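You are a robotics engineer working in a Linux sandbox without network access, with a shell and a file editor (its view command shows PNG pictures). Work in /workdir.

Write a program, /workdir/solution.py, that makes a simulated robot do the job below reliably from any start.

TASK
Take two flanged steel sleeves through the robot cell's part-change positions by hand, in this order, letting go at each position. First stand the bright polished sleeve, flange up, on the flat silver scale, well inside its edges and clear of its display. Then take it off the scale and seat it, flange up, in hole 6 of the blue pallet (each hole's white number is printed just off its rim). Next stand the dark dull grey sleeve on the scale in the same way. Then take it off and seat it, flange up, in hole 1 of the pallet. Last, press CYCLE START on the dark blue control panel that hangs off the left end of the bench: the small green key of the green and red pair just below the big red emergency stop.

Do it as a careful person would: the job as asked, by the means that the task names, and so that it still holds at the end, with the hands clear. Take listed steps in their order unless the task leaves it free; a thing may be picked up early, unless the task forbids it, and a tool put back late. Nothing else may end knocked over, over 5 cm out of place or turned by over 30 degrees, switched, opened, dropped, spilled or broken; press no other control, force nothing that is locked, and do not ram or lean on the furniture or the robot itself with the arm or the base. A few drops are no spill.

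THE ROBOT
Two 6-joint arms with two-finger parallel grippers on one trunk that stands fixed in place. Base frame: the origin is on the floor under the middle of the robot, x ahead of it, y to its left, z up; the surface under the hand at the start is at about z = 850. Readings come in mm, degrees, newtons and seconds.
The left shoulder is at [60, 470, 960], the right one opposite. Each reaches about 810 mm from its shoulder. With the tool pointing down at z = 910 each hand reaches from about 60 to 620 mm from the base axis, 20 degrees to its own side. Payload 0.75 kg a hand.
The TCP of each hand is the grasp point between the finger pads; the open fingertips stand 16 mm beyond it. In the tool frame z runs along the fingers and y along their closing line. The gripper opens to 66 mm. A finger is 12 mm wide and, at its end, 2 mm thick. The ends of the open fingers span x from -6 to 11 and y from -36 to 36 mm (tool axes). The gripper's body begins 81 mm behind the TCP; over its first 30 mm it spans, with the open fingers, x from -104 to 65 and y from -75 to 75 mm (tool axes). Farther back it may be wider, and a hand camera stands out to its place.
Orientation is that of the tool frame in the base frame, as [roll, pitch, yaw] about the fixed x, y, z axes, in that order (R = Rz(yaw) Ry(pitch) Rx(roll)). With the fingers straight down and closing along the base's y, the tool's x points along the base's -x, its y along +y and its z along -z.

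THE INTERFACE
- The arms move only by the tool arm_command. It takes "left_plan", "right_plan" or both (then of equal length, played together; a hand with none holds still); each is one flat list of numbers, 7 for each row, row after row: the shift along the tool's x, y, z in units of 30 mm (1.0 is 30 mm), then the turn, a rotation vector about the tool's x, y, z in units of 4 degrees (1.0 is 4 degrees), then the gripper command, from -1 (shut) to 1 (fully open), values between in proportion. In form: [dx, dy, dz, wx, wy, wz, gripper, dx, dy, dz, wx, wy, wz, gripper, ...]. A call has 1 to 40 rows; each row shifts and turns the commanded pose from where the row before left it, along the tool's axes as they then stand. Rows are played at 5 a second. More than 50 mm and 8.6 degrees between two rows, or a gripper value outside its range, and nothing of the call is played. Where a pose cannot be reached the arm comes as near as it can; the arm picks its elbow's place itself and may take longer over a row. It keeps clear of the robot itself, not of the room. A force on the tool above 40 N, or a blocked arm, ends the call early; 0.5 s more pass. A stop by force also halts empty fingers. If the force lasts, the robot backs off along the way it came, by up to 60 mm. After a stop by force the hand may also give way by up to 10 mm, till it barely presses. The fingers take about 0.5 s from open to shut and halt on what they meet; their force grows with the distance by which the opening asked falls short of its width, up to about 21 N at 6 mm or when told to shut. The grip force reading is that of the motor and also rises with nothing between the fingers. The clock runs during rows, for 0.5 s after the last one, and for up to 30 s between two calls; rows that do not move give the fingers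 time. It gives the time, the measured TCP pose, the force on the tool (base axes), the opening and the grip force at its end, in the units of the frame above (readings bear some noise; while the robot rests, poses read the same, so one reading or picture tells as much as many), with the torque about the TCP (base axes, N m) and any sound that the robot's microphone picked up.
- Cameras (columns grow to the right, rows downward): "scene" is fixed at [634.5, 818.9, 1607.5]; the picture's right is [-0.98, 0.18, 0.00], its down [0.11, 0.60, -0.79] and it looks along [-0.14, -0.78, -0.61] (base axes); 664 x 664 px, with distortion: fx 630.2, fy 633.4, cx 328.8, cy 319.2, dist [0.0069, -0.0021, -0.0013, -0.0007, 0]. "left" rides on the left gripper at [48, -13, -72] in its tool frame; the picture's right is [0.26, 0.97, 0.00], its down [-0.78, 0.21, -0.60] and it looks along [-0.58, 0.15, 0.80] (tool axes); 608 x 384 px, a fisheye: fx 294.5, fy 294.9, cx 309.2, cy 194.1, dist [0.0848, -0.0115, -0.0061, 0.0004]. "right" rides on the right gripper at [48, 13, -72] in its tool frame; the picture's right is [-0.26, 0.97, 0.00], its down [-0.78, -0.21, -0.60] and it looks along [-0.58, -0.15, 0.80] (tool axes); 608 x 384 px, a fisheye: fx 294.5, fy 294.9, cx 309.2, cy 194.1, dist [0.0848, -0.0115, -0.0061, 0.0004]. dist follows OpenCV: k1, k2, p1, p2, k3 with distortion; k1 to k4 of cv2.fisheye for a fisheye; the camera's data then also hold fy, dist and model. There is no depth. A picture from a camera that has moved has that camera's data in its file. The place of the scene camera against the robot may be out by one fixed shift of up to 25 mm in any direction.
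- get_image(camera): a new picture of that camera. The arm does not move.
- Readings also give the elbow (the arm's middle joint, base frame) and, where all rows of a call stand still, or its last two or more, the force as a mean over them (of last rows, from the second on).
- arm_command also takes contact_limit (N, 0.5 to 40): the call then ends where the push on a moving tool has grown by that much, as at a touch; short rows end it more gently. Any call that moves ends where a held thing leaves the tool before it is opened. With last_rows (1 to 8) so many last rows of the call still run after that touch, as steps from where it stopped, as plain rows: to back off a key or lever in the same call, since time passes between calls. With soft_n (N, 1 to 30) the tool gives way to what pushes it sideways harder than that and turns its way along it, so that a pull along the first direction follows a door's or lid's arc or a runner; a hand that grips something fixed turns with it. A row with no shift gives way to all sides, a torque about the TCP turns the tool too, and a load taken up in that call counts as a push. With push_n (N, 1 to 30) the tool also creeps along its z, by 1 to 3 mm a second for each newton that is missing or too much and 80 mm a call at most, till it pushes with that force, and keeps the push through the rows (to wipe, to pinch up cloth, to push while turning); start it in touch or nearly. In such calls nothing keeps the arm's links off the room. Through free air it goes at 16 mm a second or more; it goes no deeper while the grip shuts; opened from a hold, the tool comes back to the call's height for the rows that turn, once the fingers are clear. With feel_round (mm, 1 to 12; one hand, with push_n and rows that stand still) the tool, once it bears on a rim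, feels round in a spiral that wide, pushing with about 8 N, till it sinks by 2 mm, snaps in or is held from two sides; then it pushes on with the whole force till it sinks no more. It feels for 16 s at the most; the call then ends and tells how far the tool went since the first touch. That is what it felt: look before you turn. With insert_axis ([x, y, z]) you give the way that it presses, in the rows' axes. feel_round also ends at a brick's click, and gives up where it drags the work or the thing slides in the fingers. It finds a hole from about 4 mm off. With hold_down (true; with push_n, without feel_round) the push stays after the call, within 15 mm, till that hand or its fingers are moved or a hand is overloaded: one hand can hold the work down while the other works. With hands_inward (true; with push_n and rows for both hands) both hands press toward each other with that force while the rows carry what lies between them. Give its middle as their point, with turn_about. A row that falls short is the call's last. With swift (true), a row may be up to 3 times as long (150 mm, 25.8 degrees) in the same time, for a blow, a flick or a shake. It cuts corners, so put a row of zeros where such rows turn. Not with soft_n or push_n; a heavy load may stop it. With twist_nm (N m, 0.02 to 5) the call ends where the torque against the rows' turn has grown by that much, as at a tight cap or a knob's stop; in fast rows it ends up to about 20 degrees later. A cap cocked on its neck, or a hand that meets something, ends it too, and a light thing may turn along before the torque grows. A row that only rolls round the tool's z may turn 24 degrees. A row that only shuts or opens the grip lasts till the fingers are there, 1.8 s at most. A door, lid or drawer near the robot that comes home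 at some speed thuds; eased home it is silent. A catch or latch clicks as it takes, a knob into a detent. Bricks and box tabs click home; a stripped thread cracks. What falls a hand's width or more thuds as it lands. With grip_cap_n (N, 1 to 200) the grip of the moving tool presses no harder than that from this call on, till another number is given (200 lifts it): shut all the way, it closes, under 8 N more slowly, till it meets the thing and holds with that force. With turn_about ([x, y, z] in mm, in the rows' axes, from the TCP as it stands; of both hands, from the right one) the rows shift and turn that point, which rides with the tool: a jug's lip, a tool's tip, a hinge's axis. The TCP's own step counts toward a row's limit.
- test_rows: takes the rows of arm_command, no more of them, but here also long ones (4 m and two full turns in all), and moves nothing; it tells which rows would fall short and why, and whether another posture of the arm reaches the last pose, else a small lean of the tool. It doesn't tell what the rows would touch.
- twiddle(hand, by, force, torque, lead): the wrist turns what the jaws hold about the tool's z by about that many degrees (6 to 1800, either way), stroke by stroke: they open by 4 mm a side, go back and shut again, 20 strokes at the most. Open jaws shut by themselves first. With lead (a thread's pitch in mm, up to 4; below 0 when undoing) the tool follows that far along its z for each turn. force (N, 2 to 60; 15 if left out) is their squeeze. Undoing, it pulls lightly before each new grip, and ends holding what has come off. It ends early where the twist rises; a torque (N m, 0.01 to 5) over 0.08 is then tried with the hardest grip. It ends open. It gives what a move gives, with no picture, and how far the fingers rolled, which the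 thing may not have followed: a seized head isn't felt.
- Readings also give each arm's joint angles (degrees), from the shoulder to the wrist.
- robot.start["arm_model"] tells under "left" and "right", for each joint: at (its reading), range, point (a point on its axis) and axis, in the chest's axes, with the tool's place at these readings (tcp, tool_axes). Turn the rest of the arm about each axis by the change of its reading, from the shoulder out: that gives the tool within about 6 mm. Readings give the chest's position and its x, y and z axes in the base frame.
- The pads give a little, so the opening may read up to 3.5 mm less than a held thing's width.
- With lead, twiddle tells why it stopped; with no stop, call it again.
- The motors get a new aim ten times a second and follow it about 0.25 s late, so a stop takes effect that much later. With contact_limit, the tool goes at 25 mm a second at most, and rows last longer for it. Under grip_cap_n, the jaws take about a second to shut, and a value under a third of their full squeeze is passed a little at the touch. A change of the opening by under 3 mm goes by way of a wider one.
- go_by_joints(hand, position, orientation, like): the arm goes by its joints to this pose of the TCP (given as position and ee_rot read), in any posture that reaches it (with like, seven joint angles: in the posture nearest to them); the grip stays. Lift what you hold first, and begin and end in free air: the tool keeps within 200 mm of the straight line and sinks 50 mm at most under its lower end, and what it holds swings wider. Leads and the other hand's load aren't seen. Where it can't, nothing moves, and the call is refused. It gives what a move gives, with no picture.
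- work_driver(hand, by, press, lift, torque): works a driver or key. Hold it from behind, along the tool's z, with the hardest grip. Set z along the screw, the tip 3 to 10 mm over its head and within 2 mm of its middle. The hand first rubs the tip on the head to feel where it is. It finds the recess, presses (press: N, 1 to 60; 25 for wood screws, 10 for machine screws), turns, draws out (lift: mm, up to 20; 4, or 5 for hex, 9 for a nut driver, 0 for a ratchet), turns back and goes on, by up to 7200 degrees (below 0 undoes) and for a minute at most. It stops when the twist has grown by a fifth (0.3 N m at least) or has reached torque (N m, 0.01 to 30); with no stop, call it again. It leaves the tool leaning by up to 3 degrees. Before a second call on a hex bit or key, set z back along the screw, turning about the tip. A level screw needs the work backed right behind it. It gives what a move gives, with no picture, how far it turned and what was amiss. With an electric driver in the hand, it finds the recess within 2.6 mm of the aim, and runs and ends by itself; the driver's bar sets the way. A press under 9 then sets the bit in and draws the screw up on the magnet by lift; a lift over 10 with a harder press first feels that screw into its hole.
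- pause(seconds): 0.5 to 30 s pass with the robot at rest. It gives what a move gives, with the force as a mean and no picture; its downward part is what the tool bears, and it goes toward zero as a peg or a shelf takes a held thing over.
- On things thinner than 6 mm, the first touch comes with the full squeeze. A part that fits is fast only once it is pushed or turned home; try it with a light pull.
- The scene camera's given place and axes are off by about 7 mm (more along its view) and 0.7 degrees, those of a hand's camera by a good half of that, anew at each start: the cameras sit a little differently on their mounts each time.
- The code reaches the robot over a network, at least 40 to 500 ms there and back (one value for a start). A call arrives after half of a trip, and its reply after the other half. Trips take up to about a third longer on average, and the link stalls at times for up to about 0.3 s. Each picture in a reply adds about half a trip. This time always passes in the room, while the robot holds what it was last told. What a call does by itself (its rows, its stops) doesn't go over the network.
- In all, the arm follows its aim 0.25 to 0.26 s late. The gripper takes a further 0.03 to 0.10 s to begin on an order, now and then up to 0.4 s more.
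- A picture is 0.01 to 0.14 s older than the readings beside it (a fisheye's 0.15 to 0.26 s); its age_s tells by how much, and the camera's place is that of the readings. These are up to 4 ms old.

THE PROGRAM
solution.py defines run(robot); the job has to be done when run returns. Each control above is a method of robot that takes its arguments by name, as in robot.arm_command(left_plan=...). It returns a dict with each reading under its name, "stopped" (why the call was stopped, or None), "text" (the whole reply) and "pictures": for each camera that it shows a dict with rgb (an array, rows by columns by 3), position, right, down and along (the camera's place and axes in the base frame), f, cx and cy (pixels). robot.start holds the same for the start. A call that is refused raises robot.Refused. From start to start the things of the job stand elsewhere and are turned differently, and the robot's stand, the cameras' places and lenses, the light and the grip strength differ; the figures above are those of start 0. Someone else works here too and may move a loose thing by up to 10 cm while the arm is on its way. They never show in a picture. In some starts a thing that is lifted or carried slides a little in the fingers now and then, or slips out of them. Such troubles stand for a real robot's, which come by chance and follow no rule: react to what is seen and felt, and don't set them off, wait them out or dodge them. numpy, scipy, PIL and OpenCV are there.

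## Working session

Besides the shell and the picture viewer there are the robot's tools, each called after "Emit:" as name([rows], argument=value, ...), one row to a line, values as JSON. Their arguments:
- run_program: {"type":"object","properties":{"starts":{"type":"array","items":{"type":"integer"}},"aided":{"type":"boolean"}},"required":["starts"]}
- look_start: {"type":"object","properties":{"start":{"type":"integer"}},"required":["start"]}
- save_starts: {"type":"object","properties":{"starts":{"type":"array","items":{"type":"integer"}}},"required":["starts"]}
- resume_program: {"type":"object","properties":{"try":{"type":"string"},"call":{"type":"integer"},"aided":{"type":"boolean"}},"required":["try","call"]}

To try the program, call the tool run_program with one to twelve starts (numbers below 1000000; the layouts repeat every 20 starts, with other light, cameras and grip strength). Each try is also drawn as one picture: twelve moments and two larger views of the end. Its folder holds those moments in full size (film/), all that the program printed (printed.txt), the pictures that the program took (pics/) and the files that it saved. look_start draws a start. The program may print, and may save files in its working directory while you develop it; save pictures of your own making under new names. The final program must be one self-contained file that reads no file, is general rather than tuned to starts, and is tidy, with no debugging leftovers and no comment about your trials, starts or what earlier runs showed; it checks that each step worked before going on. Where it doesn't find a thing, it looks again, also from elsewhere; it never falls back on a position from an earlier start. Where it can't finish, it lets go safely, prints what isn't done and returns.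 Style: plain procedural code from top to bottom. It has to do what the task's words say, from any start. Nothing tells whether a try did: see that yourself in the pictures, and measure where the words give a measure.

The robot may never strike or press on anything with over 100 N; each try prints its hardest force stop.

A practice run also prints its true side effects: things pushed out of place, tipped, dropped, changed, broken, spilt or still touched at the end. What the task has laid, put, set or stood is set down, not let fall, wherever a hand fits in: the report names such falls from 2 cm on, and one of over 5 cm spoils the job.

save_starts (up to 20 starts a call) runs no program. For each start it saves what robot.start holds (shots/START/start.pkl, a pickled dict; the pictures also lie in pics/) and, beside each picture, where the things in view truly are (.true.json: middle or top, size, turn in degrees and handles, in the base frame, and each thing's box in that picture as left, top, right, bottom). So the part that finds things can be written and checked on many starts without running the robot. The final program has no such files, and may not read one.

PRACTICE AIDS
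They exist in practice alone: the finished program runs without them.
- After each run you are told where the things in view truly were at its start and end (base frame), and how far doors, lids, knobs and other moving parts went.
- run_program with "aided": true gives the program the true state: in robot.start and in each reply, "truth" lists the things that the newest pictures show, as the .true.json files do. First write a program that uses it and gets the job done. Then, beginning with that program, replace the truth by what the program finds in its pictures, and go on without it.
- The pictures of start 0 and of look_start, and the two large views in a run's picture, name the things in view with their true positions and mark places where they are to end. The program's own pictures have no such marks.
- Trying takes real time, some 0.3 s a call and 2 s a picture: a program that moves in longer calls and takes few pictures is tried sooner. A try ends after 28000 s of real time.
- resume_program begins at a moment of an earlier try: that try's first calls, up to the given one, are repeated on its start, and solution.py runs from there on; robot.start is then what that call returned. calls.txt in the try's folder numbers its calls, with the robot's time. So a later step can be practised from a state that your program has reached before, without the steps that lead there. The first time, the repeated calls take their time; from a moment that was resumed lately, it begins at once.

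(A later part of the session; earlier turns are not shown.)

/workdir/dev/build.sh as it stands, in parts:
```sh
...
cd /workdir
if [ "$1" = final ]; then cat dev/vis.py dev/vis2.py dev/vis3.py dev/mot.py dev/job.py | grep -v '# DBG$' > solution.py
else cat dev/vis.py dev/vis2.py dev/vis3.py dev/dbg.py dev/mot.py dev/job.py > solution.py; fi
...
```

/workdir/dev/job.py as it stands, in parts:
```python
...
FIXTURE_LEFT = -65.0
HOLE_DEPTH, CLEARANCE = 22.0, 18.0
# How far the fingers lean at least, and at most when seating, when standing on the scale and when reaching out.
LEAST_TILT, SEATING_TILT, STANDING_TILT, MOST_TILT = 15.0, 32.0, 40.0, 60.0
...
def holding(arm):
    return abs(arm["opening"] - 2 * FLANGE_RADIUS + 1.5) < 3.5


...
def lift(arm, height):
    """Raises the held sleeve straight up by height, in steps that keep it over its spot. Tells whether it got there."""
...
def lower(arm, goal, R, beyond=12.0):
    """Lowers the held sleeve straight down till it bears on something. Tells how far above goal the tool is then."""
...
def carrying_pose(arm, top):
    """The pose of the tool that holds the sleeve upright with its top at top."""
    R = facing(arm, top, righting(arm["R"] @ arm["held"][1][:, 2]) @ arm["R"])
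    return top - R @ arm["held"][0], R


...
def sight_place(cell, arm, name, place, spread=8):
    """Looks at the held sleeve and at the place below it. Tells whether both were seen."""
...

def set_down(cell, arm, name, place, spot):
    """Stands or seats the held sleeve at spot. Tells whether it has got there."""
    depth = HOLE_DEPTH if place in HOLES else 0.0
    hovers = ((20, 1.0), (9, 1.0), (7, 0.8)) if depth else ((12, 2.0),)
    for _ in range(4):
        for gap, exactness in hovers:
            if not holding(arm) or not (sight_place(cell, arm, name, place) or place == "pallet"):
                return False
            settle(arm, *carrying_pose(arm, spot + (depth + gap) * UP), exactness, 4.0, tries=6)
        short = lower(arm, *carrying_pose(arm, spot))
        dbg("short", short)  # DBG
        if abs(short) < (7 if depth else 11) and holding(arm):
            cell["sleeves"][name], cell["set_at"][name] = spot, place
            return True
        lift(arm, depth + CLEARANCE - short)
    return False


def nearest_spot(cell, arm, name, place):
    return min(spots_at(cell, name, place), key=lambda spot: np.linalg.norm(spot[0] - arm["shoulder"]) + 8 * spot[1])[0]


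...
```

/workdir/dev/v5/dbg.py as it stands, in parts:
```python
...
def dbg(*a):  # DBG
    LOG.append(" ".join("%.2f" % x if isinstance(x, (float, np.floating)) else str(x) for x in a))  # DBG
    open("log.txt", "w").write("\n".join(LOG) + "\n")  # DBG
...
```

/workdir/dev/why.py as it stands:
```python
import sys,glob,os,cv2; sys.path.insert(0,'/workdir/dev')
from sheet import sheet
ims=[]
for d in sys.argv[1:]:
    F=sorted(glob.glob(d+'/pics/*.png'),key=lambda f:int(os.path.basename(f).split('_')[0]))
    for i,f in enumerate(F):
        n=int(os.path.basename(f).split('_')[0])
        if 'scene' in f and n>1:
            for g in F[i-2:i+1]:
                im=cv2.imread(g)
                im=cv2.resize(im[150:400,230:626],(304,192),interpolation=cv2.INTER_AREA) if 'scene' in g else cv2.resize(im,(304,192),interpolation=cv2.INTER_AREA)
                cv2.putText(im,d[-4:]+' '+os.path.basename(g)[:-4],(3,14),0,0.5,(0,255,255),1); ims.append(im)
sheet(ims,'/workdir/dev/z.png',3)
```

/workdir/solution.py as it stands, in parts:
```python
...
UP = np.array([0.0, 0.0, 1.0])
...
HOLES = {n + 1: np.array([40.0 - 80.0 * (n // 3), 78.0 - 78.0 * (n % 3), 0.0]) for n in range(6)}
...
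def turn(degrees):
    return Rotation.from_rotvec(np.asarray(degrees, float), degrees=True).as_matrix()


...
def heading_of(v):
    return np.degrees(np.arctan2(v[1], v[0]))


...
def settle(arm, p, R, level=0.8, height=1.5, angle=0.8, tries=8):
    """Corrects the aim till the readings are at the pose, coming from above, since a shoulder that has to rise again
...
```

```bash
cd /workdir; python3 - <<'E'
j=open('dev/job.py').read()
old=j[j.index("def set_down(cell"):j.index("def nearest_spot")]
new='''def set_down(cell, arm, name, place, spot):
    """Stands or seats the held sleeve at spot. Tells whether it has got there."""
    depth = HOLE_DEPTH if place in HOLES else 0.0
    hovers = ((20, 1.0), (9, 1.0), (7, 0.8)) if depth else ((12, 2.0),)
    for outward, sideways in SETTING_OFFSETS:
        goal = spot + turn(heading_of(spot - arm["shoulder"]) * UP) @ [outward, sideways, 0]
        for gap, exactness in hovers:
            if not holding(arm) or not (sight_place(cell, arm, name, place) or place == "pallet"):
                return False
            settle(arm, *carrying_pose(arm, goal + (depth + gap) * UP), exactness, 4.0, tries=6)
        short = lower(arm, *carrying_pose(arm, goal))
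        dbg("short", short)  # DBG
        if abs(short) < (7 if depth else 11) and holding(arm):
            cell["sleeves"][name], cell["set_at"][name] = spot, place
            return True
        lift(arm, depth + CLEARANCE - short)
    return False


'''
j=j.replace(old,new)
a='''HOLE_DEPTH, CLEARANCE = 22.0, 18.0
'''
assert j.count(a)==1
j=j.replace(a,a+'''# A held sleeve looks about 1 mm farther from the shoulder than it is. Should its foot keep catching on a hole's rim,
# the aim moves round the hole's middle.
SETTING_OFFSETS = ((1.0, 0.0), (1.0, 0.0), (3.2, 0.0), (1.0, 2.2), (1.0, -2.2), (-1.2, 0.0))
''')
open('dev/job.py','w').write(j)
E
sh dev/build.sh final; awk 'length>120{print FNR": "length}' solution.py; diff dev/v5/solution.py solution.py | head -40; mkdir -p dev/v6 && cp dev/{vis,vis2,vis3,dbg,mot,job}.py solution.py dev/v6/
```

```text
805a806,808
> # A held sleeve looks about 1 mm farther from the shoulder than it is. Should its foot keep catching on a hole's rim,
> # the aim moves round the hole's middle.
> SETTING_OFFSETS = ((1.0, 0.0), (1.0, 0.0), (3.2, 0.0), (1.0, 2.2), (1.0, -2.2), (-1.2, 0.0))
1227c1230,1231
<     for _ in range(4):
---
>     for outward, sideways in SETTING_OFFSETS:
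>         goal = spot + turn(heading_of(spot - arm["shoulder"]) * UP) @ [outward, sideways, 0]
1231,1232c1235,1236
<             settle(arm, *carrying_pose(arm, spot + (depth + gap) * UP), exactness, 4.0, tries=6)
<         short = lower(arm, *carrying_pose(arm, spot))
---
>             settle(arm, *carrying_pose(arm, goal + (depth + gap) * UP), exactness, 4.0, tries=6)
>         short = lower(arm, *carrying_pose(arm, goal))
```

Emit:
run_program(starts=[5006,5007,5008,5009,5010,5011,5012,5014,5018,5019])

```text
start 5006: the program ran to its end; ended at 519 s after 339 calls; force stops 0; side effects: none; picture: runs/030_start5006/film.png
truly, at the start (base frame, mm): polished sleeve middle [504.0, 175.0, 881.0], turned -140.0 degrees; bench scale pan top [418.0, -133.0, 868.0], turned -90.0 degrees; pallet nest 6 top [350.0, 19.0, 858.0], turned -90.0 degrees; dull sleeve middle [640.0, 67.0, 881.0], turned -180.0 degrees; pallet nest 1 top [430.0, 175.0, 858.0], turned -90.0 degrees; cycle start key middle [830.0, 374.0, 1118.0], slid to -0.0 (shut 0.0, open 2.0); path clear button middle [590.0, -488.0, 916.0], slid to -0.0 (shut 0.0, open 4.0); path selector middle [605.0, -435.0, 919.0], turned to 40.0 degrees (shut 0.0, open 120.0); parts pallet middle [390.0, 97.0, 865.0], turned -90.0 degrees; fixture key middle [537.0, -240.0, 941.0], turned -90.0 degrees; fixture key ring middle [521.0, -240.0, 930.0], turned to 0.0 degrees (shut 0.0, open 360.0); touch pad five middle [585.0, -340.0, 911.0], slid to -0.0 (shut 0.0, open 5.0); bench scale tare button middle [314.0, -188.0, 869.0], slid to -0.0 (shut 0.0, open 2.0); plain spare fixture key middle [521.0, -240.0, 909.0], turned to 0.0 degrees (shut 0.0, open 80.0)
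truly, at the end (base frame, mm): polished sleeve middle [350.0, 21.0, 889.0], turned -158.0 degrees; bench scale pan top [418.0, -133.0, 868.0], turned -90.0 degrees; pallet nest 6 top [350.0, 19.0, 858.0], turned -90.0 degrees; dull sleeve middle [430.0, 174.0, 889.0], turned 167.0 degrees; pallet nest 1 top [430.0, 175.0, 858.0], turned -90.0 degrees; cycle start key middle [830.0, 374.0, 1118.0], slid to -0.0 (shut 0.0, open 2.0); path clear button middle [590.0, -488.0, 916.0], slid to -0.0 (shut 0.0, open 4.0); path selector middle [605.0, -435.0, 919.0], turned to 40.0 degrees (shut 0.0, open 120.0); fixture key middle [537.0, -240.0, 941.0], turned -90.0 degrees; touch pad five middle [585.0, -340.0, 911.0], slid to -0.0 (shut 0.0, open 5.0); bench scale tare button middle [314.0, -188.0, 869.0], slid to -0.0 (shut 0.0, open 2.0); plain spare fixture key middle [521.0, -240.0, 909.0], turned to 0.0 degrees (shut 0.0, open 80.0)
truly, parts that move: cycle start key slides from 0 (shut) to 2 (open) mm: -0 at the start, -0 to 1.1 on the way, -0 at the end; path clear button slides from 0 (shut) to 4 (open) mm: -0 at the start, -0 to -0 on the way, -0 at the end; path selector turns from 0 (shut) to 120 (open) degrees: 40 at the start, 40 to 40 on the way, 40 at the end; fixture key ring turns from 0 (shut) to 360 (open) degrees: 0 at the start, 0 to 0 on the way, 0 at the end; touch pad five slides from 0 (shut) to 5 (open) mm: -0 at the start, -0 to -0 on the way, -0 at the end; bench scale tare button slides from 0 (shut) to 2 (open) mm: -0 at the start, -0 to -0 on the way, -0 at the end; plain spare fixture key turns from 0 (shut) to 80 (open) degrees: 0 at the start, 0 to 0 on the way, 0 at the end; touch pad one slides from 0 (shut) to 5 (open) mm: -0 at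 the start, -0 to -0 on the way, -0 at the end

start 5007: the program ran to its end; ended at 858 s after 457 calls; force stops 2, the hardest at 40 N; side effects: none; picture: runs/030_start5007/film.png
truly, at the start (base frame, mm): polished sleeve middle [510.0, 114.0, 881.0], turned -44.0 degrees; bench scale pan top [418.0, -209.0, 868.0], turned -90.0 degrees; pallet nest 6 top [350.0, -57.0, 858.0], turned -90.0 degrees; dull sleeve middle [606.0, 79.0, 881.0], turned -146.0 degrees; pallet nest 1 top [430.0, 99.0, 858.0], turned -90.0 degrees; cycle start key middle [830.0, 324.0, 1118.0], slid to -0.0 (shut 0.0, open 2.0); bench scale tare button middle [314.0, -264.0, 869.0], slid to -0.0 (shut 0.0, open 2.0); fixture key middle [537.0, -290.0, 941.0], turned -90.0 degrees; plain spare fixture key middle [521.0, -290.0, 909.0], turned to 0.0 degrees (shut 0.0, open 80.0); path clear button middle [590.0, -538.0, 916.0], slid to -0.0 (shut 0.0, open 4.0); touch pad five middle [585.0, -390.0, 911.0], slid to -0.0 (shut 0.0, open 5.0); path selector middle [605.0, -485.0, 919.0], turned to 40.0 degrees (shut 0.0, open 120.0); bench scale middle [400.0, -209.0, 859.0], turned -90.0 degrees; touch pad three middle [635.0, -290.0, 961.0], slid to -0.0 (shut 0.0, open 5.0); touch pad six middle [705.0, -410.0, 991.0], slid to -0.0 (shut 0.0, open 5.0)
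truly, at the end (base frame, mm): polished sleeve middle [350.0, -55.0, 889.0], turned -52.0 degrees; bench scale pan top [418.0, -209.0, 868.0], turned -90.0 degrees; pallet nest 6 top [350.0, -57.0, 858.0], turned -90.0 degrees; dull sleeve middle [431.0, 98.0, 889.0], turned -155.0 degrees; pallet nest 1 top [430.0, 99.0, 858.0], turned -90.0 degrees; cycle start key middle [830.0, 324.0, 1118.0], slid to -0.0 (shut 0.0, open 2.0); bench scale tare button middle [314.0, -264.0, 869.0], slid to -0.0 (shut 0.0, open 2.0); fixture key middle [537.0, -290.0, 941.0], turned -90.0 degrees; plain spare fixture key middle [521.0, -290.0, 909.0], turned to 0.0 degrees (shut 0.0, open 80.0); path clear button middle [590.0, -538.0, 916.0], slid to -0.0 (shut 0.0, open 4.0); touch pad five middle [585.0, -390.0, 911.0], slid to -0.0 (shut 0.0, open 5.0); path selector middle [605.0, -485.0, 919.0], turned to 40.0 degrees (shut 0.0, open 120.0); bench scale middle [400.0, -209.0, 859.0], turned -90.0 degrees; touch pad three middle [635.0, -290.0, 961.0], slid to -0.0 (shut 0.0, open 5.0); touch pad six middle [705.0, -410.0, 991.0], slid to -0.0 (shut 0.0, open 5.0)
truly, parts that move: cycle start key slides from 0 (shut) to 2 (open) mm: -0 at the start, -0 to 1.6 on the way, -0 at the end; bench scale tare button slides from 0 (shut) to 2 (open) mm: -0 at the start, -0 to -0 on the way, -0 at the end; plain spare fixture key turns from 0 (shut) to 80 (open) degrees: 0 at the start, 0 to 0 on the way, 0 at the end; path clear button slides from 0 (shut) to 4 (open) mm: -0 at the start, -0 to -0 on the way, -0 at the end; touch pad five slides from 0 (shut) to 5 (open) mm: -0 at the start, -0 to -0 on the way, -0 at the end; path selector turns from 0 (shut) to 120 (open) degrees: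 40 at the start, 40 to 40 on the way, 40 at the end; touch pad three slides from 0 (shut) to 5 (open) mm: -0 at the start, -0 to -0 on the way, -0 at the end; touch pad six slides from 0 (shut) to 5 (open) mm: -0 at the start, -0 to -0 on the way, -0 at the end

start 5008: the program ran to its end; ended at 611 s after 398 calls; force stops 0; side effects: none; picture: runs/030_start5008/film.png
truly, at the start (base frame, mm): polished sleeve middle [428.0, 177.0, 881.0], turned 76.0 degrees; bench scale pan top [418.0, -254.0, 868.0], turned -90.0 degrees; pallet nest 6 top [350.0, -102.0, 858.0], turned -90.0 degrees; dull sleeve middle [618.0, -24.0, 881.0], turned 148.0 degrees; pallet nest 1 top [430.0, 54.0, 858.0], turned -90.0 degrees; cycle start key middle [830.0, 374.0, 1118.0], slid to -0.0 (shut 0.0, open 2.0); bench scale tare button middle [314.0, -309.0, 869.0], slid to -0.0 (shut 0.0, open 2.0); path clear button middle [590.0, -488.0, 916.0], slid to -0.0 (shut 0.0, open 4.0); bench scale middle [400.0, -254.0, 859.0], turned -90.0 degrees; path selector middle [605.0, -435.0, 919.0], turned to 40.0 degrees (shut 0.0, open 120.0); fixture key middle [537.0, -240.0, 941.0], turned -90.0 degrees; touch pad five middle [585.0, -340.0, 911.0], slid to -0.0 (shut 0.0, open 5.0); fixture key switch middle [551.0, -240.0, 941.0], turned to -0.0 degrees (shut 0.0, open 90.0); plain spare fixture key middle [521.0, -240.0, 909.0], turned to 0.0 degrees (shut 0.0, open 80.0)
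truly, at the end (base frame, mm): polished sleeve middle [351.0, -101.0, 889.0], turned 58.0 degrees; bench scale pan top [418.0, -254.0, 868.0], turned -90.0 degrees; pallet nest 6 top [350.0, -102.0, 858.0], turned -90.0 degrees; dull sleeve middle [432.0, 54.0, 889.0], turned 137.0 degrees; pallet nest 1 top [430.0, 54.0, 858.0], turned -90.0 degrees; cycle start key middle [830.0, 374.0, 1118.0], slid to -0.0 (shut 0.0, open 2.0); bench scale tare button middle [314.0, -309.0, 869.0], slid to -0.0 (shut 0.0, open 2.0); path clear button middle [590.0, -488.0, 916.0], slid to -0.0 (shut 0.0, open 4.0); bench scale middle [400.0, -254.0, 859.0], turned -90.0 degrees; path selector middle [605.0, -435.0, 919.0], turned to 40.0 degrees (shut 0.0, open 120.0); fixture key middle [537.0, -240.0, 941.0], turned -90.0 degrees; touch pad five middle [585.0, -340.0, 911.0], slid to -0.0 (shut 0.0, open 5.0); fixture key switch middle [551.0, -240.0, 941.0], turned to -0.0 degrees (shut 0.0, open 90.0); plain spare fixture key middle [521.0, -240.0, 909.0], turned to 0.0 degrees (shut 0.0, open 80.0)
truly, parts that move: cycle start key slides from 0 (shut) to 2 (open) mm: -0 at the start, -0 to 1.6 on the way, -0 at the end; bench scale tare button slides from 0 (shut) to 2 (open) mm: -0 at the start, -0 to -0 on the way, -0 at the end; path clear button slides from 0 (shut) to 4 (open) mm: -0 at the start, -0 to -0 on the way, -0 at the end; path selector turns from 0 (shut) to 120 (open) degrees: 40 at the start, 40 to 40 on the way, 40 at the end; touch pad five slides from 0 (shut) to 5 (open) mm: -0 at the start, -0 to -0 on the way, -0 at the end; fixture key switch turns from 0 (shut) to 90 (open) degrees: -0 at the start, -0 to -0 on the way, -0 at the end; plain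 spare fixture key turns from 0 (shut) to 80 (open) degrees: 0 at the start, 0 to 0 on the way, 0 at the end; touch pad one slides from 0 (shut) to 5 (open) mm: -0 at the start, -0 to -0 on the way, -0 at the end

start 5009: the program ran to its end; ended at 504 s after 302 calls; force stops 0; side effects: none; picture: runs/030_start5009/film.png
truly, at the start (base frame, mm): polished sleeve middle [380.0, 174.0, 889.0], turned -90.0 degrees; bench scale pan top [368.0, -134.0, 868.0], turned -90.0 degrees; pallet nest 6 top [300.0, 18.0, 858.0], turned -90.0 degrees; dull sleeve middle [489.0, 110.0, 881.0], turned 146.0 degrees; pallet nest 1 top [380.0, 174.0, 858.0], turned -90.0 degrees; cycle start key middle [780.0, 374.0, 1118.0], slid to -0.0 (shut 0.0, open 2.0); path clear button middle [540.0, -488.0, 916.0], slid to -0.0 (shut 0.0, open 4.0); path selector middle [555.0, -435.0, 919.0], turned to 40.0 degrees (shut 0.0, open 120.0); fixture key middle [487.0, -240.0, 941.0], turned -90.0 degrees; touch pad five middle [535.0, -340.0, 911.0], slid to -0.0 (shut 0.0, open 5.0); fixture key ring middle [471.0, -240.0, 930.0], turned to 0.0 degrees (shut 0.0, open 360.0); fixture key switch middle [501.0, -240.0, 941.0], turned to -0.0 degrees (shut 0.0, open 90.0); plain spare fixture key middle [471.0, -240.0, 909.0], turned to 0.0 degrees (shut 0.0, open 80.0); parts pallet middle [340.0, 96.0, 865.0], turned -90.0 degrees; bench scale tare button middle [264.0, -189.0, 869.0], slid to -0.0 (shut 0.0, open 2.0); touch pad six middle [655.0, -360.0, 991.0], slid to -0.0 (shut 0.0, open 5.0)
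truly, at the end (base frame, mm): polished sleeve middle [299.0, 20.0, 889.0], turned -105.0 degrees; bench scale pan top [368.0, -134.0, 868.0], turned -90.0 degrees; pallet nest 6 top [300.0, 18.0, 858.0], turned -90.0 degrees; dull sleeve middle [380.0, 173.0, 889.0], turned 134.0 degrees; pallet nest 1 top [380.0, 174.0, 858.0], turned -90.0 degrees; cycle start key middle [780.0, 374.0, 1118.0], slid to -0.0 (shut 0.0, open 2.0); path clear button middle [540.0, -488.0, 916.0], slid to -0.0 (shut 0.0, open 4.0); path selector middle [555.0, -435.0, 919.0], turned to 40.0 degrees (shut 0.0, open 120.0); fixture key middle [487.0, -240.0, 941.0], turned -90.0 degrees; touch pad five middle [535.0, -340.0, 911.0], slid to -0.0 (shut 0.0, open 5.0); fixture key switch middle [501.0, -240.0, 941.0], turned to -0.0 degrees (shut 0.0, open 90.0); bench scale tare button middle [264.0, -189.0, 869.0], slid to -0.0 (shut 0.0, open 2.0); touch pad six middle [655.0, -360.0, 991.0], slid to -0.0 (shut 0.0, open 5.0); touch pad three middle [585.0, -240.0, 961.0], slid to -0.0 (shut 0.0, open 5.0)
truly, parts that move: cycle start key slides from 0 (shut) to 2 (open) mm: -0 at the start, -0 to 1.6 on the way, -0 at the end; path clear button slides from 0 (shut) to 4 (open) mm: -0 at the start, -0 to -0 on the way, -0 at the end; path selector turns from 0 (shut) to 120 (open) degrees: 40 at the start, 40 to 40 on the way, 40 at the end; touch pad five slides from 0 (shut) to 5 (open) mm: -0 at the start, -0 to -0 on the way, -0 at the end; fixture key ring turns from 0 (shut) to 360 (open) degrees: 0 at the start, 0 to 0 on the way, 0 at the end; fixture key switch turns from 0 (shut) to 90 (open) degrees: -0 at the start, -0 to -0 on the way, -0 at the end; plain spare fixture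 key turns from 0 (shut) to 80 (open) degrees: 0 at the start, 0 to 0 on the way, 0 at the end; bench scale tare button slides from 0 (shut) to 2 (open) mm: -0 at the start, -0 to -0 on the way, -0 at the end

start 5010: the program ran to its end; ended at 636 s after 366 calls; force stops 0; side effects: none; picture: runs/030_start5010/film.png
truly, at the start (base frame, mm): polished sleeve middle [459.0, 156.0, 881.0], turned 42.0 degrees; bench scale pan top [356.0, -190.0, 868.0], turned -90.0 degrees; pallet nest 6 top [288.0, -38.0, 858.0], turned -90.0 degrees; dull sleeve middle [517.0, -32.0, 881.0], turned -154.0 degrees; pallet nest 1 top [368.0, 118.0, 858.0], turned -90.0 degrees; cycle start key middle [830.0, 374.0, 1118.0], slid to -0.0 (shut 0.0, open 2.0); bench scale tare button middle [252.0, -245.0, 869.0], slid to -0.0 (shut 0.0, open 2.0); path clear button middle [590.0, -488.0, 916.0], slid to -0.0 (shut 0.0, open 4.0); path selector middle [605.0, -435.0, 919.0], turned to 40.0 degrees (shut 0.0, open 120.0); fixture key middle [537.0, -240.0, 941.0], turned -90.0 degrees; touch pad five middle [585.0, -340.0, 911.0], slid to -0.0 (shut 0.0, open 5.0); plain spare fixture key middle [521.0, -240.0, 909.0], turned to 0.0 degrees (shut 0.0, open 80.0); bench scale middle [338.0, -190.0, 859.0], turned -90.0 degrees; parts pallet middle [328.0, 40.0, 865.0], turned -90.0 degrees
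truly, at the end (base frame, mm): polished sleeve middle [288.0, -37.0, 889.0], turned 17.0 degrees; bench scale pan top [356.0, -190.0, 868.0], turned -90.0 degrees; pallet nest 6 top [288.0, -38.0, 858.0], turned -90.0 degrees; dull sleeve middle [371.0, 118.0, 889.0], turned -156.0 degrees; pallet nest 1 top [368.0, 118.0, 858.0], turned -90.0 degrees; cycle start key middle [830.0, 374.0, 1118.0], slid to -0.0 (shut 0.0, open 2.0); bench scale tare button middle [252.0, -245.0, 869.0], slid to -0.0 (shut 0.0, open 2.0); path clear button middle [590.0, -488.0, 916.0], slid to -0.0 (shut 0.0, open 4.0); path selector middle [605.0, -435.0, 919.0], turned to 40.0 degrees (shut 0.0, open 120.0); fixture key middle [537.0, -240.0, 941.0], turned -90.0 degrees; touch pad five middle [585.0, -340.0, 911.0], slid to -0.0 (shut 0.0, open 5.0); plain spare fixture key middle [521.0, -240.0, 909.0], turned to 0.0 degrees (shut 0.0, open 80.0); bench scale middle [338.0, -190.0, 859.0], turned -90.0 degrees
truly, parts that move: cycle start key slides from 0 (shut) to 2 (open) mm: -0 at the start, -0 to 1.6 on the way, -0 at the end; bench scale tare button slides from 0 (shut) to 2 (open) mm: -0 at the start, -0 to -0 on the way, -0 at the end; path clear button slides from 0 (shut) to 4 (open) mm: -0 at the start, -0 to -0 on the way, -0 at the end; path selector turns from 0 (shut) to 120 (open) degrees: 40 at the start, 40 to 40 on the way, 40 at the end; touch pad five slides from 0 (shut) to 5 (open) mm: -0 at the start, -0 to -0 on the way, -0 at the end; plain spare fixture key turns from 0 (shut) to 80 (open) degrees: 0 at the start, 0 to 0 on the way, 0 at the end; touch pad one slides from 0 (shut) to 5 (open) mm: -0 at the start, -0 to -0 on the way, -0 at the end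; touch pad three slides from 0 (shut) to 5 (open) mm: -0 at the start, -0 to -0 on the way, -0 at the end

start 5011: the program ran to its end; ended at 574 s after 386 calls; force stops 2, the hardest at 40 N; side effects: none; picture: runs/030_start5011/film.png
truly, at the start (base frame, mm): polished sleeve middle [498.0, 125.0, 881.0], turned -80.0 degrees; bench scale pan top [418.0, -175.0, 868.0], turned -90.0 degrees; pallet nest 6 top [350.0, -23.0, 858.0], turned -90.0 degrees; dull sleeve middle [633.0, 108.0, 881.0], turned 80.0 degrees; pallet nest 1 top [430.0, 133.0, 858.0], turned -90.0 degrees; cycle start key middle [830.0, 324.0, 1118.0], slid to -0.0 (shut 0.0, open 2.0); fixture key middle [537.0, -290.0, 941.0], turned -90.0 degrees; bench scale tare button middle [314.0, -230.0, 869.0], slid to -0.0 (shut 0.0, open 2.0); plain spare fixture key middle [521.0, -290.0, 909.0], turned to 0.0 degrees (shut 0.0, open 80.0); path clear button middle [590.0, -538.0, 916.0], slid to -0.0 (shut 0.0, open 4.0); touch pad five middle [585.0, -390.0, 911.0], slid to -0.0 (shut 0.0, open 5.0); path selector middle [605.0, -485.0, 919.0], turned to 40.0 degrees (shut 0.0, open 120.0); touch pad three middle [635.0, -290.0, 961.0], slid to -0.0 (shut 0.0, open 5.0); bench scale middle [400.0, -175.0, 859.0], turned -90.0 degrees; touch pad six middle [705.0, -410.0, 991.0], slid to -0.0 (shut 0.0, open 5.0)
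truly, at the end (base frame, mm): polished sleeve middle [351.0, -22.0, 889.0], turned -98.0 degrees; bench scale pan top [418.0, -175.0, 868.0], turned -90.0 degrees; pallet nest 6 top [350.0, -23.0, 858.0], turned -90.0 degrees; dull sleeve middle [432.0, 132.0, 889.0], turned 71.0 degrees; pallet nest 1 top [430.0, 133.0, 858.0], turned -90.0 degrees; cycle start key middle [830.0, 324.0, 1118.0], slid to -0.0 (shut 0.0, open 2.0); fixture key middle [537.0, -290.0, 941.0], turned -90.0 degrees; bench scale tare button middle [314.0, -230.0, 869.0], slid to -0.0 (shut 0.0, open 2.0); plain spare fixture key middle [521.0, -290.0, 909.0], turned to 0.0 degrees (shut 0.0, open 80.0); path clear button middle [590.0, -538.0, 916.0], slid to -0.0 (shut 0.0, open 4.0); touch pad five middle [585.0, -390.0, 911.0], slid to -0.0 (shut 0.0, open 5.0); path selector middle [605.0, -485.0, 919.0], turned to 40.0 degrees (shut 0.0, open 120.0); touch pad three middle [635.0, -290.0, 961.0], slid to -0.0 (shut 0.0, open 5.0); bench scale middle [400.0, -175.0, 859.0], turned -90.0 degrees; touch pad six middle [705.0, -410.0, 991.0], slid to -0.0 (shut 0.0, open 5.0)
truly, parts that move: cycle start key slides from 0 (shut) to 2 (open) mm: -0 at the start, -0 to 1.6 on the way, -0 at the end; bench scale tare button slides from 0 (shut) to 2 (open) mm: -0 at the start, -0 to -0 on the way, -0 at the end; plain spare fixture key turns from 0 (shut) to 80 (open) degrees: 0 at the start, 0 to 0 on the way, 0 at the end; path clear button slides from 0 (shut) to 4 (open) mm: -0 at the start, -0 to -0 on the way, -0 at the end; touch pad five slides from 0 (shut) to 5 (open) mm: -0 at the start, -0 to -0 on the way, -0 at the end; path selector turns from 0 (shut) to 120 (open) degrees: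 40 at the start, 40 to 40 on the way, 40 at the end; touch pad three slides from 0 (shut) to 5 (open) mm: -0 at the start, -0 to -0 on the way, -0 at the end; touch pad six slides from 0 (shut) to 5 (open) mm: -0 at the start, -0 to -0 on the way, -0 at the end

start 5012: the program ran to its end; ended at 1183 s after 755 calls; force stops 0; side effects: none; picture: runs/030_start5012/film.png
truly, at the start (base frame, mm): polished sleeve middle [491.0, 180.0, 881.0], turned -90.0 degrees; bench scale pan top [368.0, -151.0, 868.0], turned -90.0 degrees; pallet nest 6 top [300.0, 1.0, 858.0], turned -90.0 degrees; dull sleeve middle [511.0, -51.0, 881.0], turned -80.0 degrees; pallet nest 1 top [380.0, 157.0, 858.0], turned -90.0 degrees; cycle start key middle [780.0, 374.0, 1118.0], slid to -0.0 (shut 0.0, open 2.0); path clear button middle [540.0, -488.0, 916.0], slid to -0.0 (shut 0.0, open 4.0); path selector middle [555.0, -435.0, 919.0], turned to 40.0 degrees (shut 0.0, open 120.0); fixture key middle [487.0, -240.0, 941.0], turned -90.0 degrees; touch pad five middle [535.0, -340.0, 911.0], slid to -0.0 (shut 0.0, open 5.0); fixture key switch middle [501.0, -240.0, 941.0], turned to -0.0 degrees (shut 0.0, open 90.0); plain spare fixture key middle [471.0, -240.0, 909.0], turned to 0.0 degrees (shut 0.0, open 80.0); bench scale tare button middle [264.0, -206.0, 869.0], slid to -0.0 (shut 0.0, open 2.0); touch pad six middle [655.0, -360.0, 991.0], slid to -0.0 (shut 0.0, open 5.0); touch pad three middle [585.0, -240.0, 961.0], slid to -0.0 (shut 0.0, open 5.0); bench scale middle [350.0, -151.0, 859.0], turned -90.0 degrees
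truly, at the end (base frame, mm): polished sleeve middle [300.0, 4.0, 889.0], turned -104.0 degrees; bench scale pan top [368.0, -151.0, 868.0], turned -90.0 degrees; pallet nest 6 top [300.0, 1.0, 858.0], turned -90.0 degrees; dull sleeve middle [382.0, 158.0, 889.0], turned -65.0 degrees; pallet nest 1 top [380.0, 157.0, 858.0], turned -90.0 degrees; cycle start key middle [780.0, 374.0, 1118.0], slid to -0.0 (shut 0.0, open 2.0); path clear button middle [540.0, -488.0, 916.0], slid to -0.0 (shut 0.0, open 4.0); path selector middle [555.0, -435.0, 919.0], turned to 40.0 degrees (shut 0.0, open 120.0); fixture key middle [487.0, -240.0, 941.0], turned -90.0 degrees; touch pad five middle [535.0, -340.0, 911.0], slid to -0.0 (shut 0.0, open 5.0); fixture key switch middle [501.0, -240.0, 941.0], turned to -0.0 degrees (shut 0.0, open 90.0); bench scale tare button middle [264.0, -206.0, 869.0], slid to -0.0 (shut 0.0, open 2.0); touch pad six middle [655.0, -360.0, 991.0], slid to -0.0 (shut 0.0, open 5.0); touch pad three middle [585.0, -240.0, 961.0], slid to -0.0 (shut 0.0, open 5.0); bench scale middle [350.0, -151.0, 859.0], turned -90.0 degrees; touch pad four middle [700.0, -280.0, 1071.0], slid to -0.0 (shut 0.0, open 5.0)
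truly, parts that move: cycle start key slides from 0 (shut) to 2 (open) mm: -0 at the start, -0 to 1.6 on the way, -0 at the end; path clear button slides from 0 (shut) to 4 (open) mm: -0 at the start, -0 to -0 on the way, -0 at the end; path selector turns from 0 (shut) to 120 (open) degrees: 40 at the start, 40 to 40 on the way, 40 at the end; touch pad five slides from 0 (shut) to 5 (open) mm: -0 at the start, -0 to -0 on the way, -0 at the end; fixture key switch turns from 0 (shut) to 90 (open) degrees: -0 at the start, -0 to -0 on the way, -0 at the end; plain spare fixture key turns from 0 (shut) to 80 (open) degrees: 0 at the start, 0 to 0 on the way, 0 at the end; bench scale tare button slides from 0 (shut) to 2 (open) mm: -0 at the start, -0 to -0 on the way, -0 at the end; touch pad six slides from 0 (shut) to 5 (open) mm: -0 at the start, -0 to -0 on the way, -0 at the end

start 5014: the program ran to its end; ended at 629 s after 284 calls; force stops 0; side effects: none; picture: runs/030_start5014/film.png
truly, at the start (base frame, mm): polished sleeve middle [380.0, 197.0, 889.0], turned -90.0 degrees; bench scale pan top [368.0, -111.0, 868.0], turned -90.0 degrees; pallet nest 6 top [300.0, 41.0, 858.0], turned -90.0 degrees; dull sleeve middle [561.0, 39.0, 881.0], turned 179.0 degrees; pallet nest 1 top [380.0, 197.0, 858.0], turned -90.0 degrees; cycle start key middle [780.0, 424.0, 1118.0], slid to -0.0 (shut 0.0, open 2.0); path clear button middle [540.0, -438.0, 916.0], slid to -0.0 (shut 0.0, open 4.0); path selector middle [555.0, -385.0, 919.0], turned to 40.0 degrees (shut 0.0, open 120.0); touch pad five middle [535.0, -290.0, 911.0], slid to -0.0 (shut 0.0, open 5.0); fixture key middle [487.0, -190.0, 941.0], turned -90.0 degrees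; fixture key ring middle [471.0, -190.0, 930.0], turned to 0.0 degrees (shut 0.0, open 360.0); parts pallet middle [340.0, 119.0, 865.0], turned -90.0 degrees; fixture key switch middle [501.0, -190.0, 941.0], turned to -0.0 degrees (shut 0.0, open 90.0); plain spare fixture key middle [471.0, -190.0, 909.0], turned to 0.0 degrees (shut 0.0, open 80.0); bench scale tare button middle [264.0, -166.0, 869.0], slid to -0.0 (shut 0.0, open 2.0); touch pad six middle [655.0, -310.0, 991.0], slid to -0.0 (shut 0.0, open 5.0)
truly, at the end (base frame, mm): polished sleeve middle [384.0, 105.0, 896.0], turned -54.0 degrees; bench scale pan top [368.0, -111.0, 868.0], turned -90.0 degrees; pallet nest 6 top [300.0, 41.0, 858.0], turned -90.0 degrees; dull sleeve middle [561.0, 39.0, 881.0], turned 179.0 degrees; pallet nest 1 top [380.0, 197.0, 858.0], turned -90.0 degrees; path clear button middle [540.0, -438.0, 916.0], slid to -0.0 (shut 0.0, open 4.0); path selector middle [555.0, -385.0, 919.0], turned to 40.0 degrees (shut 0.0, open 120.0); touch pad five middle [535.0, -290.0, 911.0], slid to -0.0 (shut 0.0, open 5.0); fixture key middle [487.0, -190.0, 941.0], turned -90.0 degrees; fixture key switch middle [501.0, -190.0, 941.0], turned to -0.0 degrees (shut 0.0, open 90.0); plain spare fixture key middle [471.0, -190.0, 909.0], turned to 0.0 degrees (shut 0.0, open 80.0); bench scale tare button middle [264.0, -166.0, 869.0], slid to -0.0 (shut 0.0, open 2.0); touch pad six middle [655.0, -310.0, 991.0], slid to -0.0 (shut 0.0, open 5.0); touch pad three middle [585.0, -190.0, 961.0], slid to -0.0 (shut 0.0, open 5.0)
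truly, parts that move: cycle start key slides from 0 (shut) to 2 (open) mm: -0 at the start, -0 to -0 on the way, -0 at the end; path clear button slides from 0 (shut) to 4 (open) mm: -0 at the start, -0 to -0 on the way, -0 at the end; path selector turns from 0 (shut) to 120 (open) degrees: 40 at the start, 40 to 40 on the way, 40 at the end; touch pad five slides from 0 (shut) to 5 (open) mm: -0 at the start, -0 to -0 on the way, -0 at the end; fixture key ring turns from 0 (shut) to 360 (open) degrees: 0 at the start, 0 to 0 on the way, 0 at the end; fixture key switch turns from 0 (shut) to 90 (open) degrees: -0 at the start, -0 to -0 on the way, -0 at the end; plain spare fixture key turns from 0 (shut) to 80 (open) degrees: 0 at the start, 0 to 0 on the way, 0 at the end; bench scale tare button slides from 0 (shut) to 2 (open) mm: -0 at the start, -0 to -0 on the way, -0 at the end
Stopped, because a sleeve was found neither standing nor lying where a hand can pick it up. Not done: stand the polished sleeve on the scale; seat the polished sleeve in hole 6; stand the dull sleeve on the scale; seat the dull sleeve in hole 1; check both seats; press CYCLE START.

start 5018: the program ran to its end; ended at 612 s after 383 calls; force stops 0; side effects: none; picture: runs/030_start5018/film.png
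truly, at the start (base frame, mm): polished sleeve middle [450.0, 140.0, 881.0], turned 29.0 degrees; bench scale pan top [368.0, -179.0, 868.0], turned -90.0 degrees; pallet nest 6 top [300.0, -27.0, 858.0], turned -90.0 degrees; dull sleeve middle [645.0, 39.0, 881.0], turned -143.0 degrees; pallet nest 1 top [380.0, 129.0, 858.0], turned -90.0 degrees; cycle start key middle [780.0, 424.0, 1118.0], slid to -0.0 (shut 0.0, open 2.0); path clear button middle [540.0, -438.0, 916.0], slid to -0.0 (shut 0.0, open 4.0); path selector middle [555.0, -385.0, 919.0], turned to 40.0 degrees (shut 0.0, open 120.0); bench scale tare button middle [264.0, -234.0, 869.0], slid to -0.0 (shut 0.0, open 2.0); touch pad five middle [535.0, -290.0, 911.0], slid to -0.0 (shut 0.0, open 5.0); fixture key middle [487.0, -190.0, 941.0], turned -90.0 degrees; plain spare fixture key middle [471.0, -190.0, 909.0], turned to 0.0 degrees (shut 0.0, open 80.0); bench scale middle [350.0, -179.0, 859.0], turned -90.0 degrees; touch pad six middle [655.0, -310.0, 991.0], slid to -0.0 (shut 0.0, open 5.0); touch pad three middle [585.0, -190.0, 961.0], slid to -0.0 (shut 0.0, open 5.0); control emergency stop middle [745.0, 421.0, 1192.0], slid to 0.0 (shut 0.0, open 6.0)
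truly, at the end (base frame, mm): polished sleeve middle [300.0, -26.0, 889.0], turned 19.0 degrees; bench scale pan top [368.0, -179.0, 868.0], turned -90.0 degrees; pallet nest 6 top [300.0, -27.0, 858.0], turned -90.0 degrees; dull sleeve middle [381.0, 127.0, 889.0], turned -152.0 degrees; pallet nest 1 top [380.0, 129.0, 858.0], turned -90.0 degrees; cycle start key middle [780.0, 424.0, 1118.0], slid to -0.0 (shut 0.0, open 2.0); path clear button middle [540.0, -438.0, 916.0], slid to -0.0 (shut 0.0, open 4.0); path selector middle [555.0, -385.0, 919.0], turned to 40.0 degrees (shut 0.0, open 120.0); bench scale tare button middle [264.0, -234.0, 869.0], slid to -0.0 (shut 0.0, open 2.0); touch pad five middle [535.0, -290.0, 911.0], slid to -0.0 (shut 0.0, open 5.0); fixture key middle [487.0, -190.0, 941.0], turned -90.0 degrees; plain spare fixture key middle [471.0, -190.0, 909.0], turned to 0.0 degrees (shut 0.0, open 80.0); bench scale middle [350.0, -179.0, 859.0], turned -90.0 degrees; touch pad six middle [655.0, -310.0, 991.0], slid to -0.0 (shut 0.0, open 5.0); touch pad three middle [585.0, -190.0, 961.0], slid to -0.0 (shut 0.0, open 5.0); control emergency stop middle [745.0, 421.0, 1192.0], slid to 0.0 (shut 0.0, open 6.0)
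truly, parts that move: cycle start key slides from 0 (shut) to 2 (open) mm: -0 at the start, -0 to 1.6 on the way, -0 at the end; path clear button slides from 0 (shut) to 4 (open) mm: -0 at the start, -0 to -0 on the way, -0 at the end; path selector turns from 0 (shut) to 120 (open) degrees: 40 at the start, 40 to 40 on the way, 40 at the end; bench scale tare button slides from 0 (shut) to 2 (open) mm: -0 at the start, -0 to -0 on the way, -0 at the end; touch pad five slides from 0 (shut) to 5 (open) mm: -0 at the start, -0 to -0 on the way, -0 at the end; plain spare fixture key turns from 0 (shut) to 80 (open) degrees: 0 at the start, 0 to 0 on the way, 0 at the end; touch pad six slides from 0 (shut) to 5 (open) mm: -0 at the start, -0 to -0 on the way, -0 at the end; touch pad three slides from 0 (shut) to 5 (open) mm: -0 at the start, -0 to -0 on the way, -0 at the end

start 5019: the program ran to its end; ended at 665 s after 348 calls; force stops 1, the hardest at 40 N; side effects: none; picture: runs/030_start5019/film.png
truly, at the start (base frame, mm): polished sleeve middle [368.0, 168.0, 889.0], turned -90.0 degrees; bench scale pan top [356.0, -140.0, 868.0], turned -90.0 degrees; pallet nest 6 top [288.0, 12.0, 858.0], turned -90.0 degrees; dull sleeve middle [480.0, 133.0, 881.0], turned 3.0 degrees; pallet nest 1 top [368.0, 168.0, 858.0], turned -90.0 degrees; cycle start key middle [830.0, 424.0, 1118.0], slid to -0.0 (shut 0.0, open 2.0); path clear button middle [590.0, -438.0, 916.0], slid to -0.0 (shut 0.0, open 4.0); path selector middle [605.0, -385.0, 919.0], turned to 40.0 degrees (shut 0.0, open 120.0); bench scale tare button middle [252.0, -195.0, 869.0], slid to -0.0 (shut 0.0, open 2.0); parts pallet middle [328.0, 90.0, 865.0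], turned -90.0 degrees; touch pad five middle [585.0, -290.0, 911.0], slid to -0.0 (shut 0.0, open 5.0); fixture key middle [537.0, -190.0, 941.0], turned -90.0 degrees; plain spare fixture key middle [521.0, -190.0, 909.0], turned to 0.0 degrees (shut 0.0, open 80.0); bench scale middle [338.0, -140.0, 859.0], turned -90.0 degrees
truly, at the end (base frame, mm): polished sleeve middle [288.0, 13.0, 889.0], turned -98.0 degrees; bench scale pan top [356.0, -140.0, 868.0], turned -90.0 degrees; pallet nest 6 top [288.0, 12.0, 858.0], turned -90.0 degrees; dull sleeve middle [368.0, 168.0, 889.0], turned -3.0 degrees; pallet nest 1 top [368.0, 168.0, 858.0], turned -90.0 degrees; cycle start key middle [830.0, 424.0, 1118.0], slid to -0.0 (shut 0.0, open 2.0); path clear button middle [590.0, -438.0, 916.0], slid to -0.0 (shut 0.0, open 4.0); path selector middle [605.0, -385.0, 919.0], turned to 40.0 degrees (shut 0.0, open 120.0); bench scale tare button middle [252.0, -195.0, 869.0], slid to -0.0 (shut 0.0, open 2.0); touch pad five middle [585.0, -290.0, 911.0], slid to -0.0 (shut 0.0, open 5.0); fixture key middle [537.0, -190.0, 941.0], turned -90.0 degrees; plain spare fixture key middle [521.0, -190.0, 909.0], turned to 0.0 degrees (shut 0.0, open 80.0); bench scale middle [338.0, -140.0, 859.0], turned -90.0 degrees
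truly, parts that move: cycle start key slides from 0 (shut) to 2 (open) mm: -0 at the start, -0 to 1.6 on the way, -0 at the end; path clear button slides from 0 (shut) to 4 (open) mm: -0 at the start, -0 to -0 on the way, -0 at the end; path selector turns from 0 (shut) to 120 (open) degrees: 40 at the start, 40 to 40 on the way, 40 at the end; bench scale tare button slides from 0 (shut) to 2 (open) mm: -0 at the start, -0 to -0 on the way, -0 at the end; touch pad five slides from 0 (shut) to 5 (open) mm: -0 at the start, -0 to -0 on the way, -0 at the end; plain spare fixture key turns from 0 (shut) to 80 (open) degrees: 0 at the start, 0 to 0 on the way, 0 at the end; touch pad one slides from 0 (shut) to 5 (open) mm: -0 at the start, -0 to -0 on the way, -0 at the end; touch pad three slides from 0 (shut) to 5 (open) mm: -0 at the start, -0 to -0 on the way, -0 at the end
```

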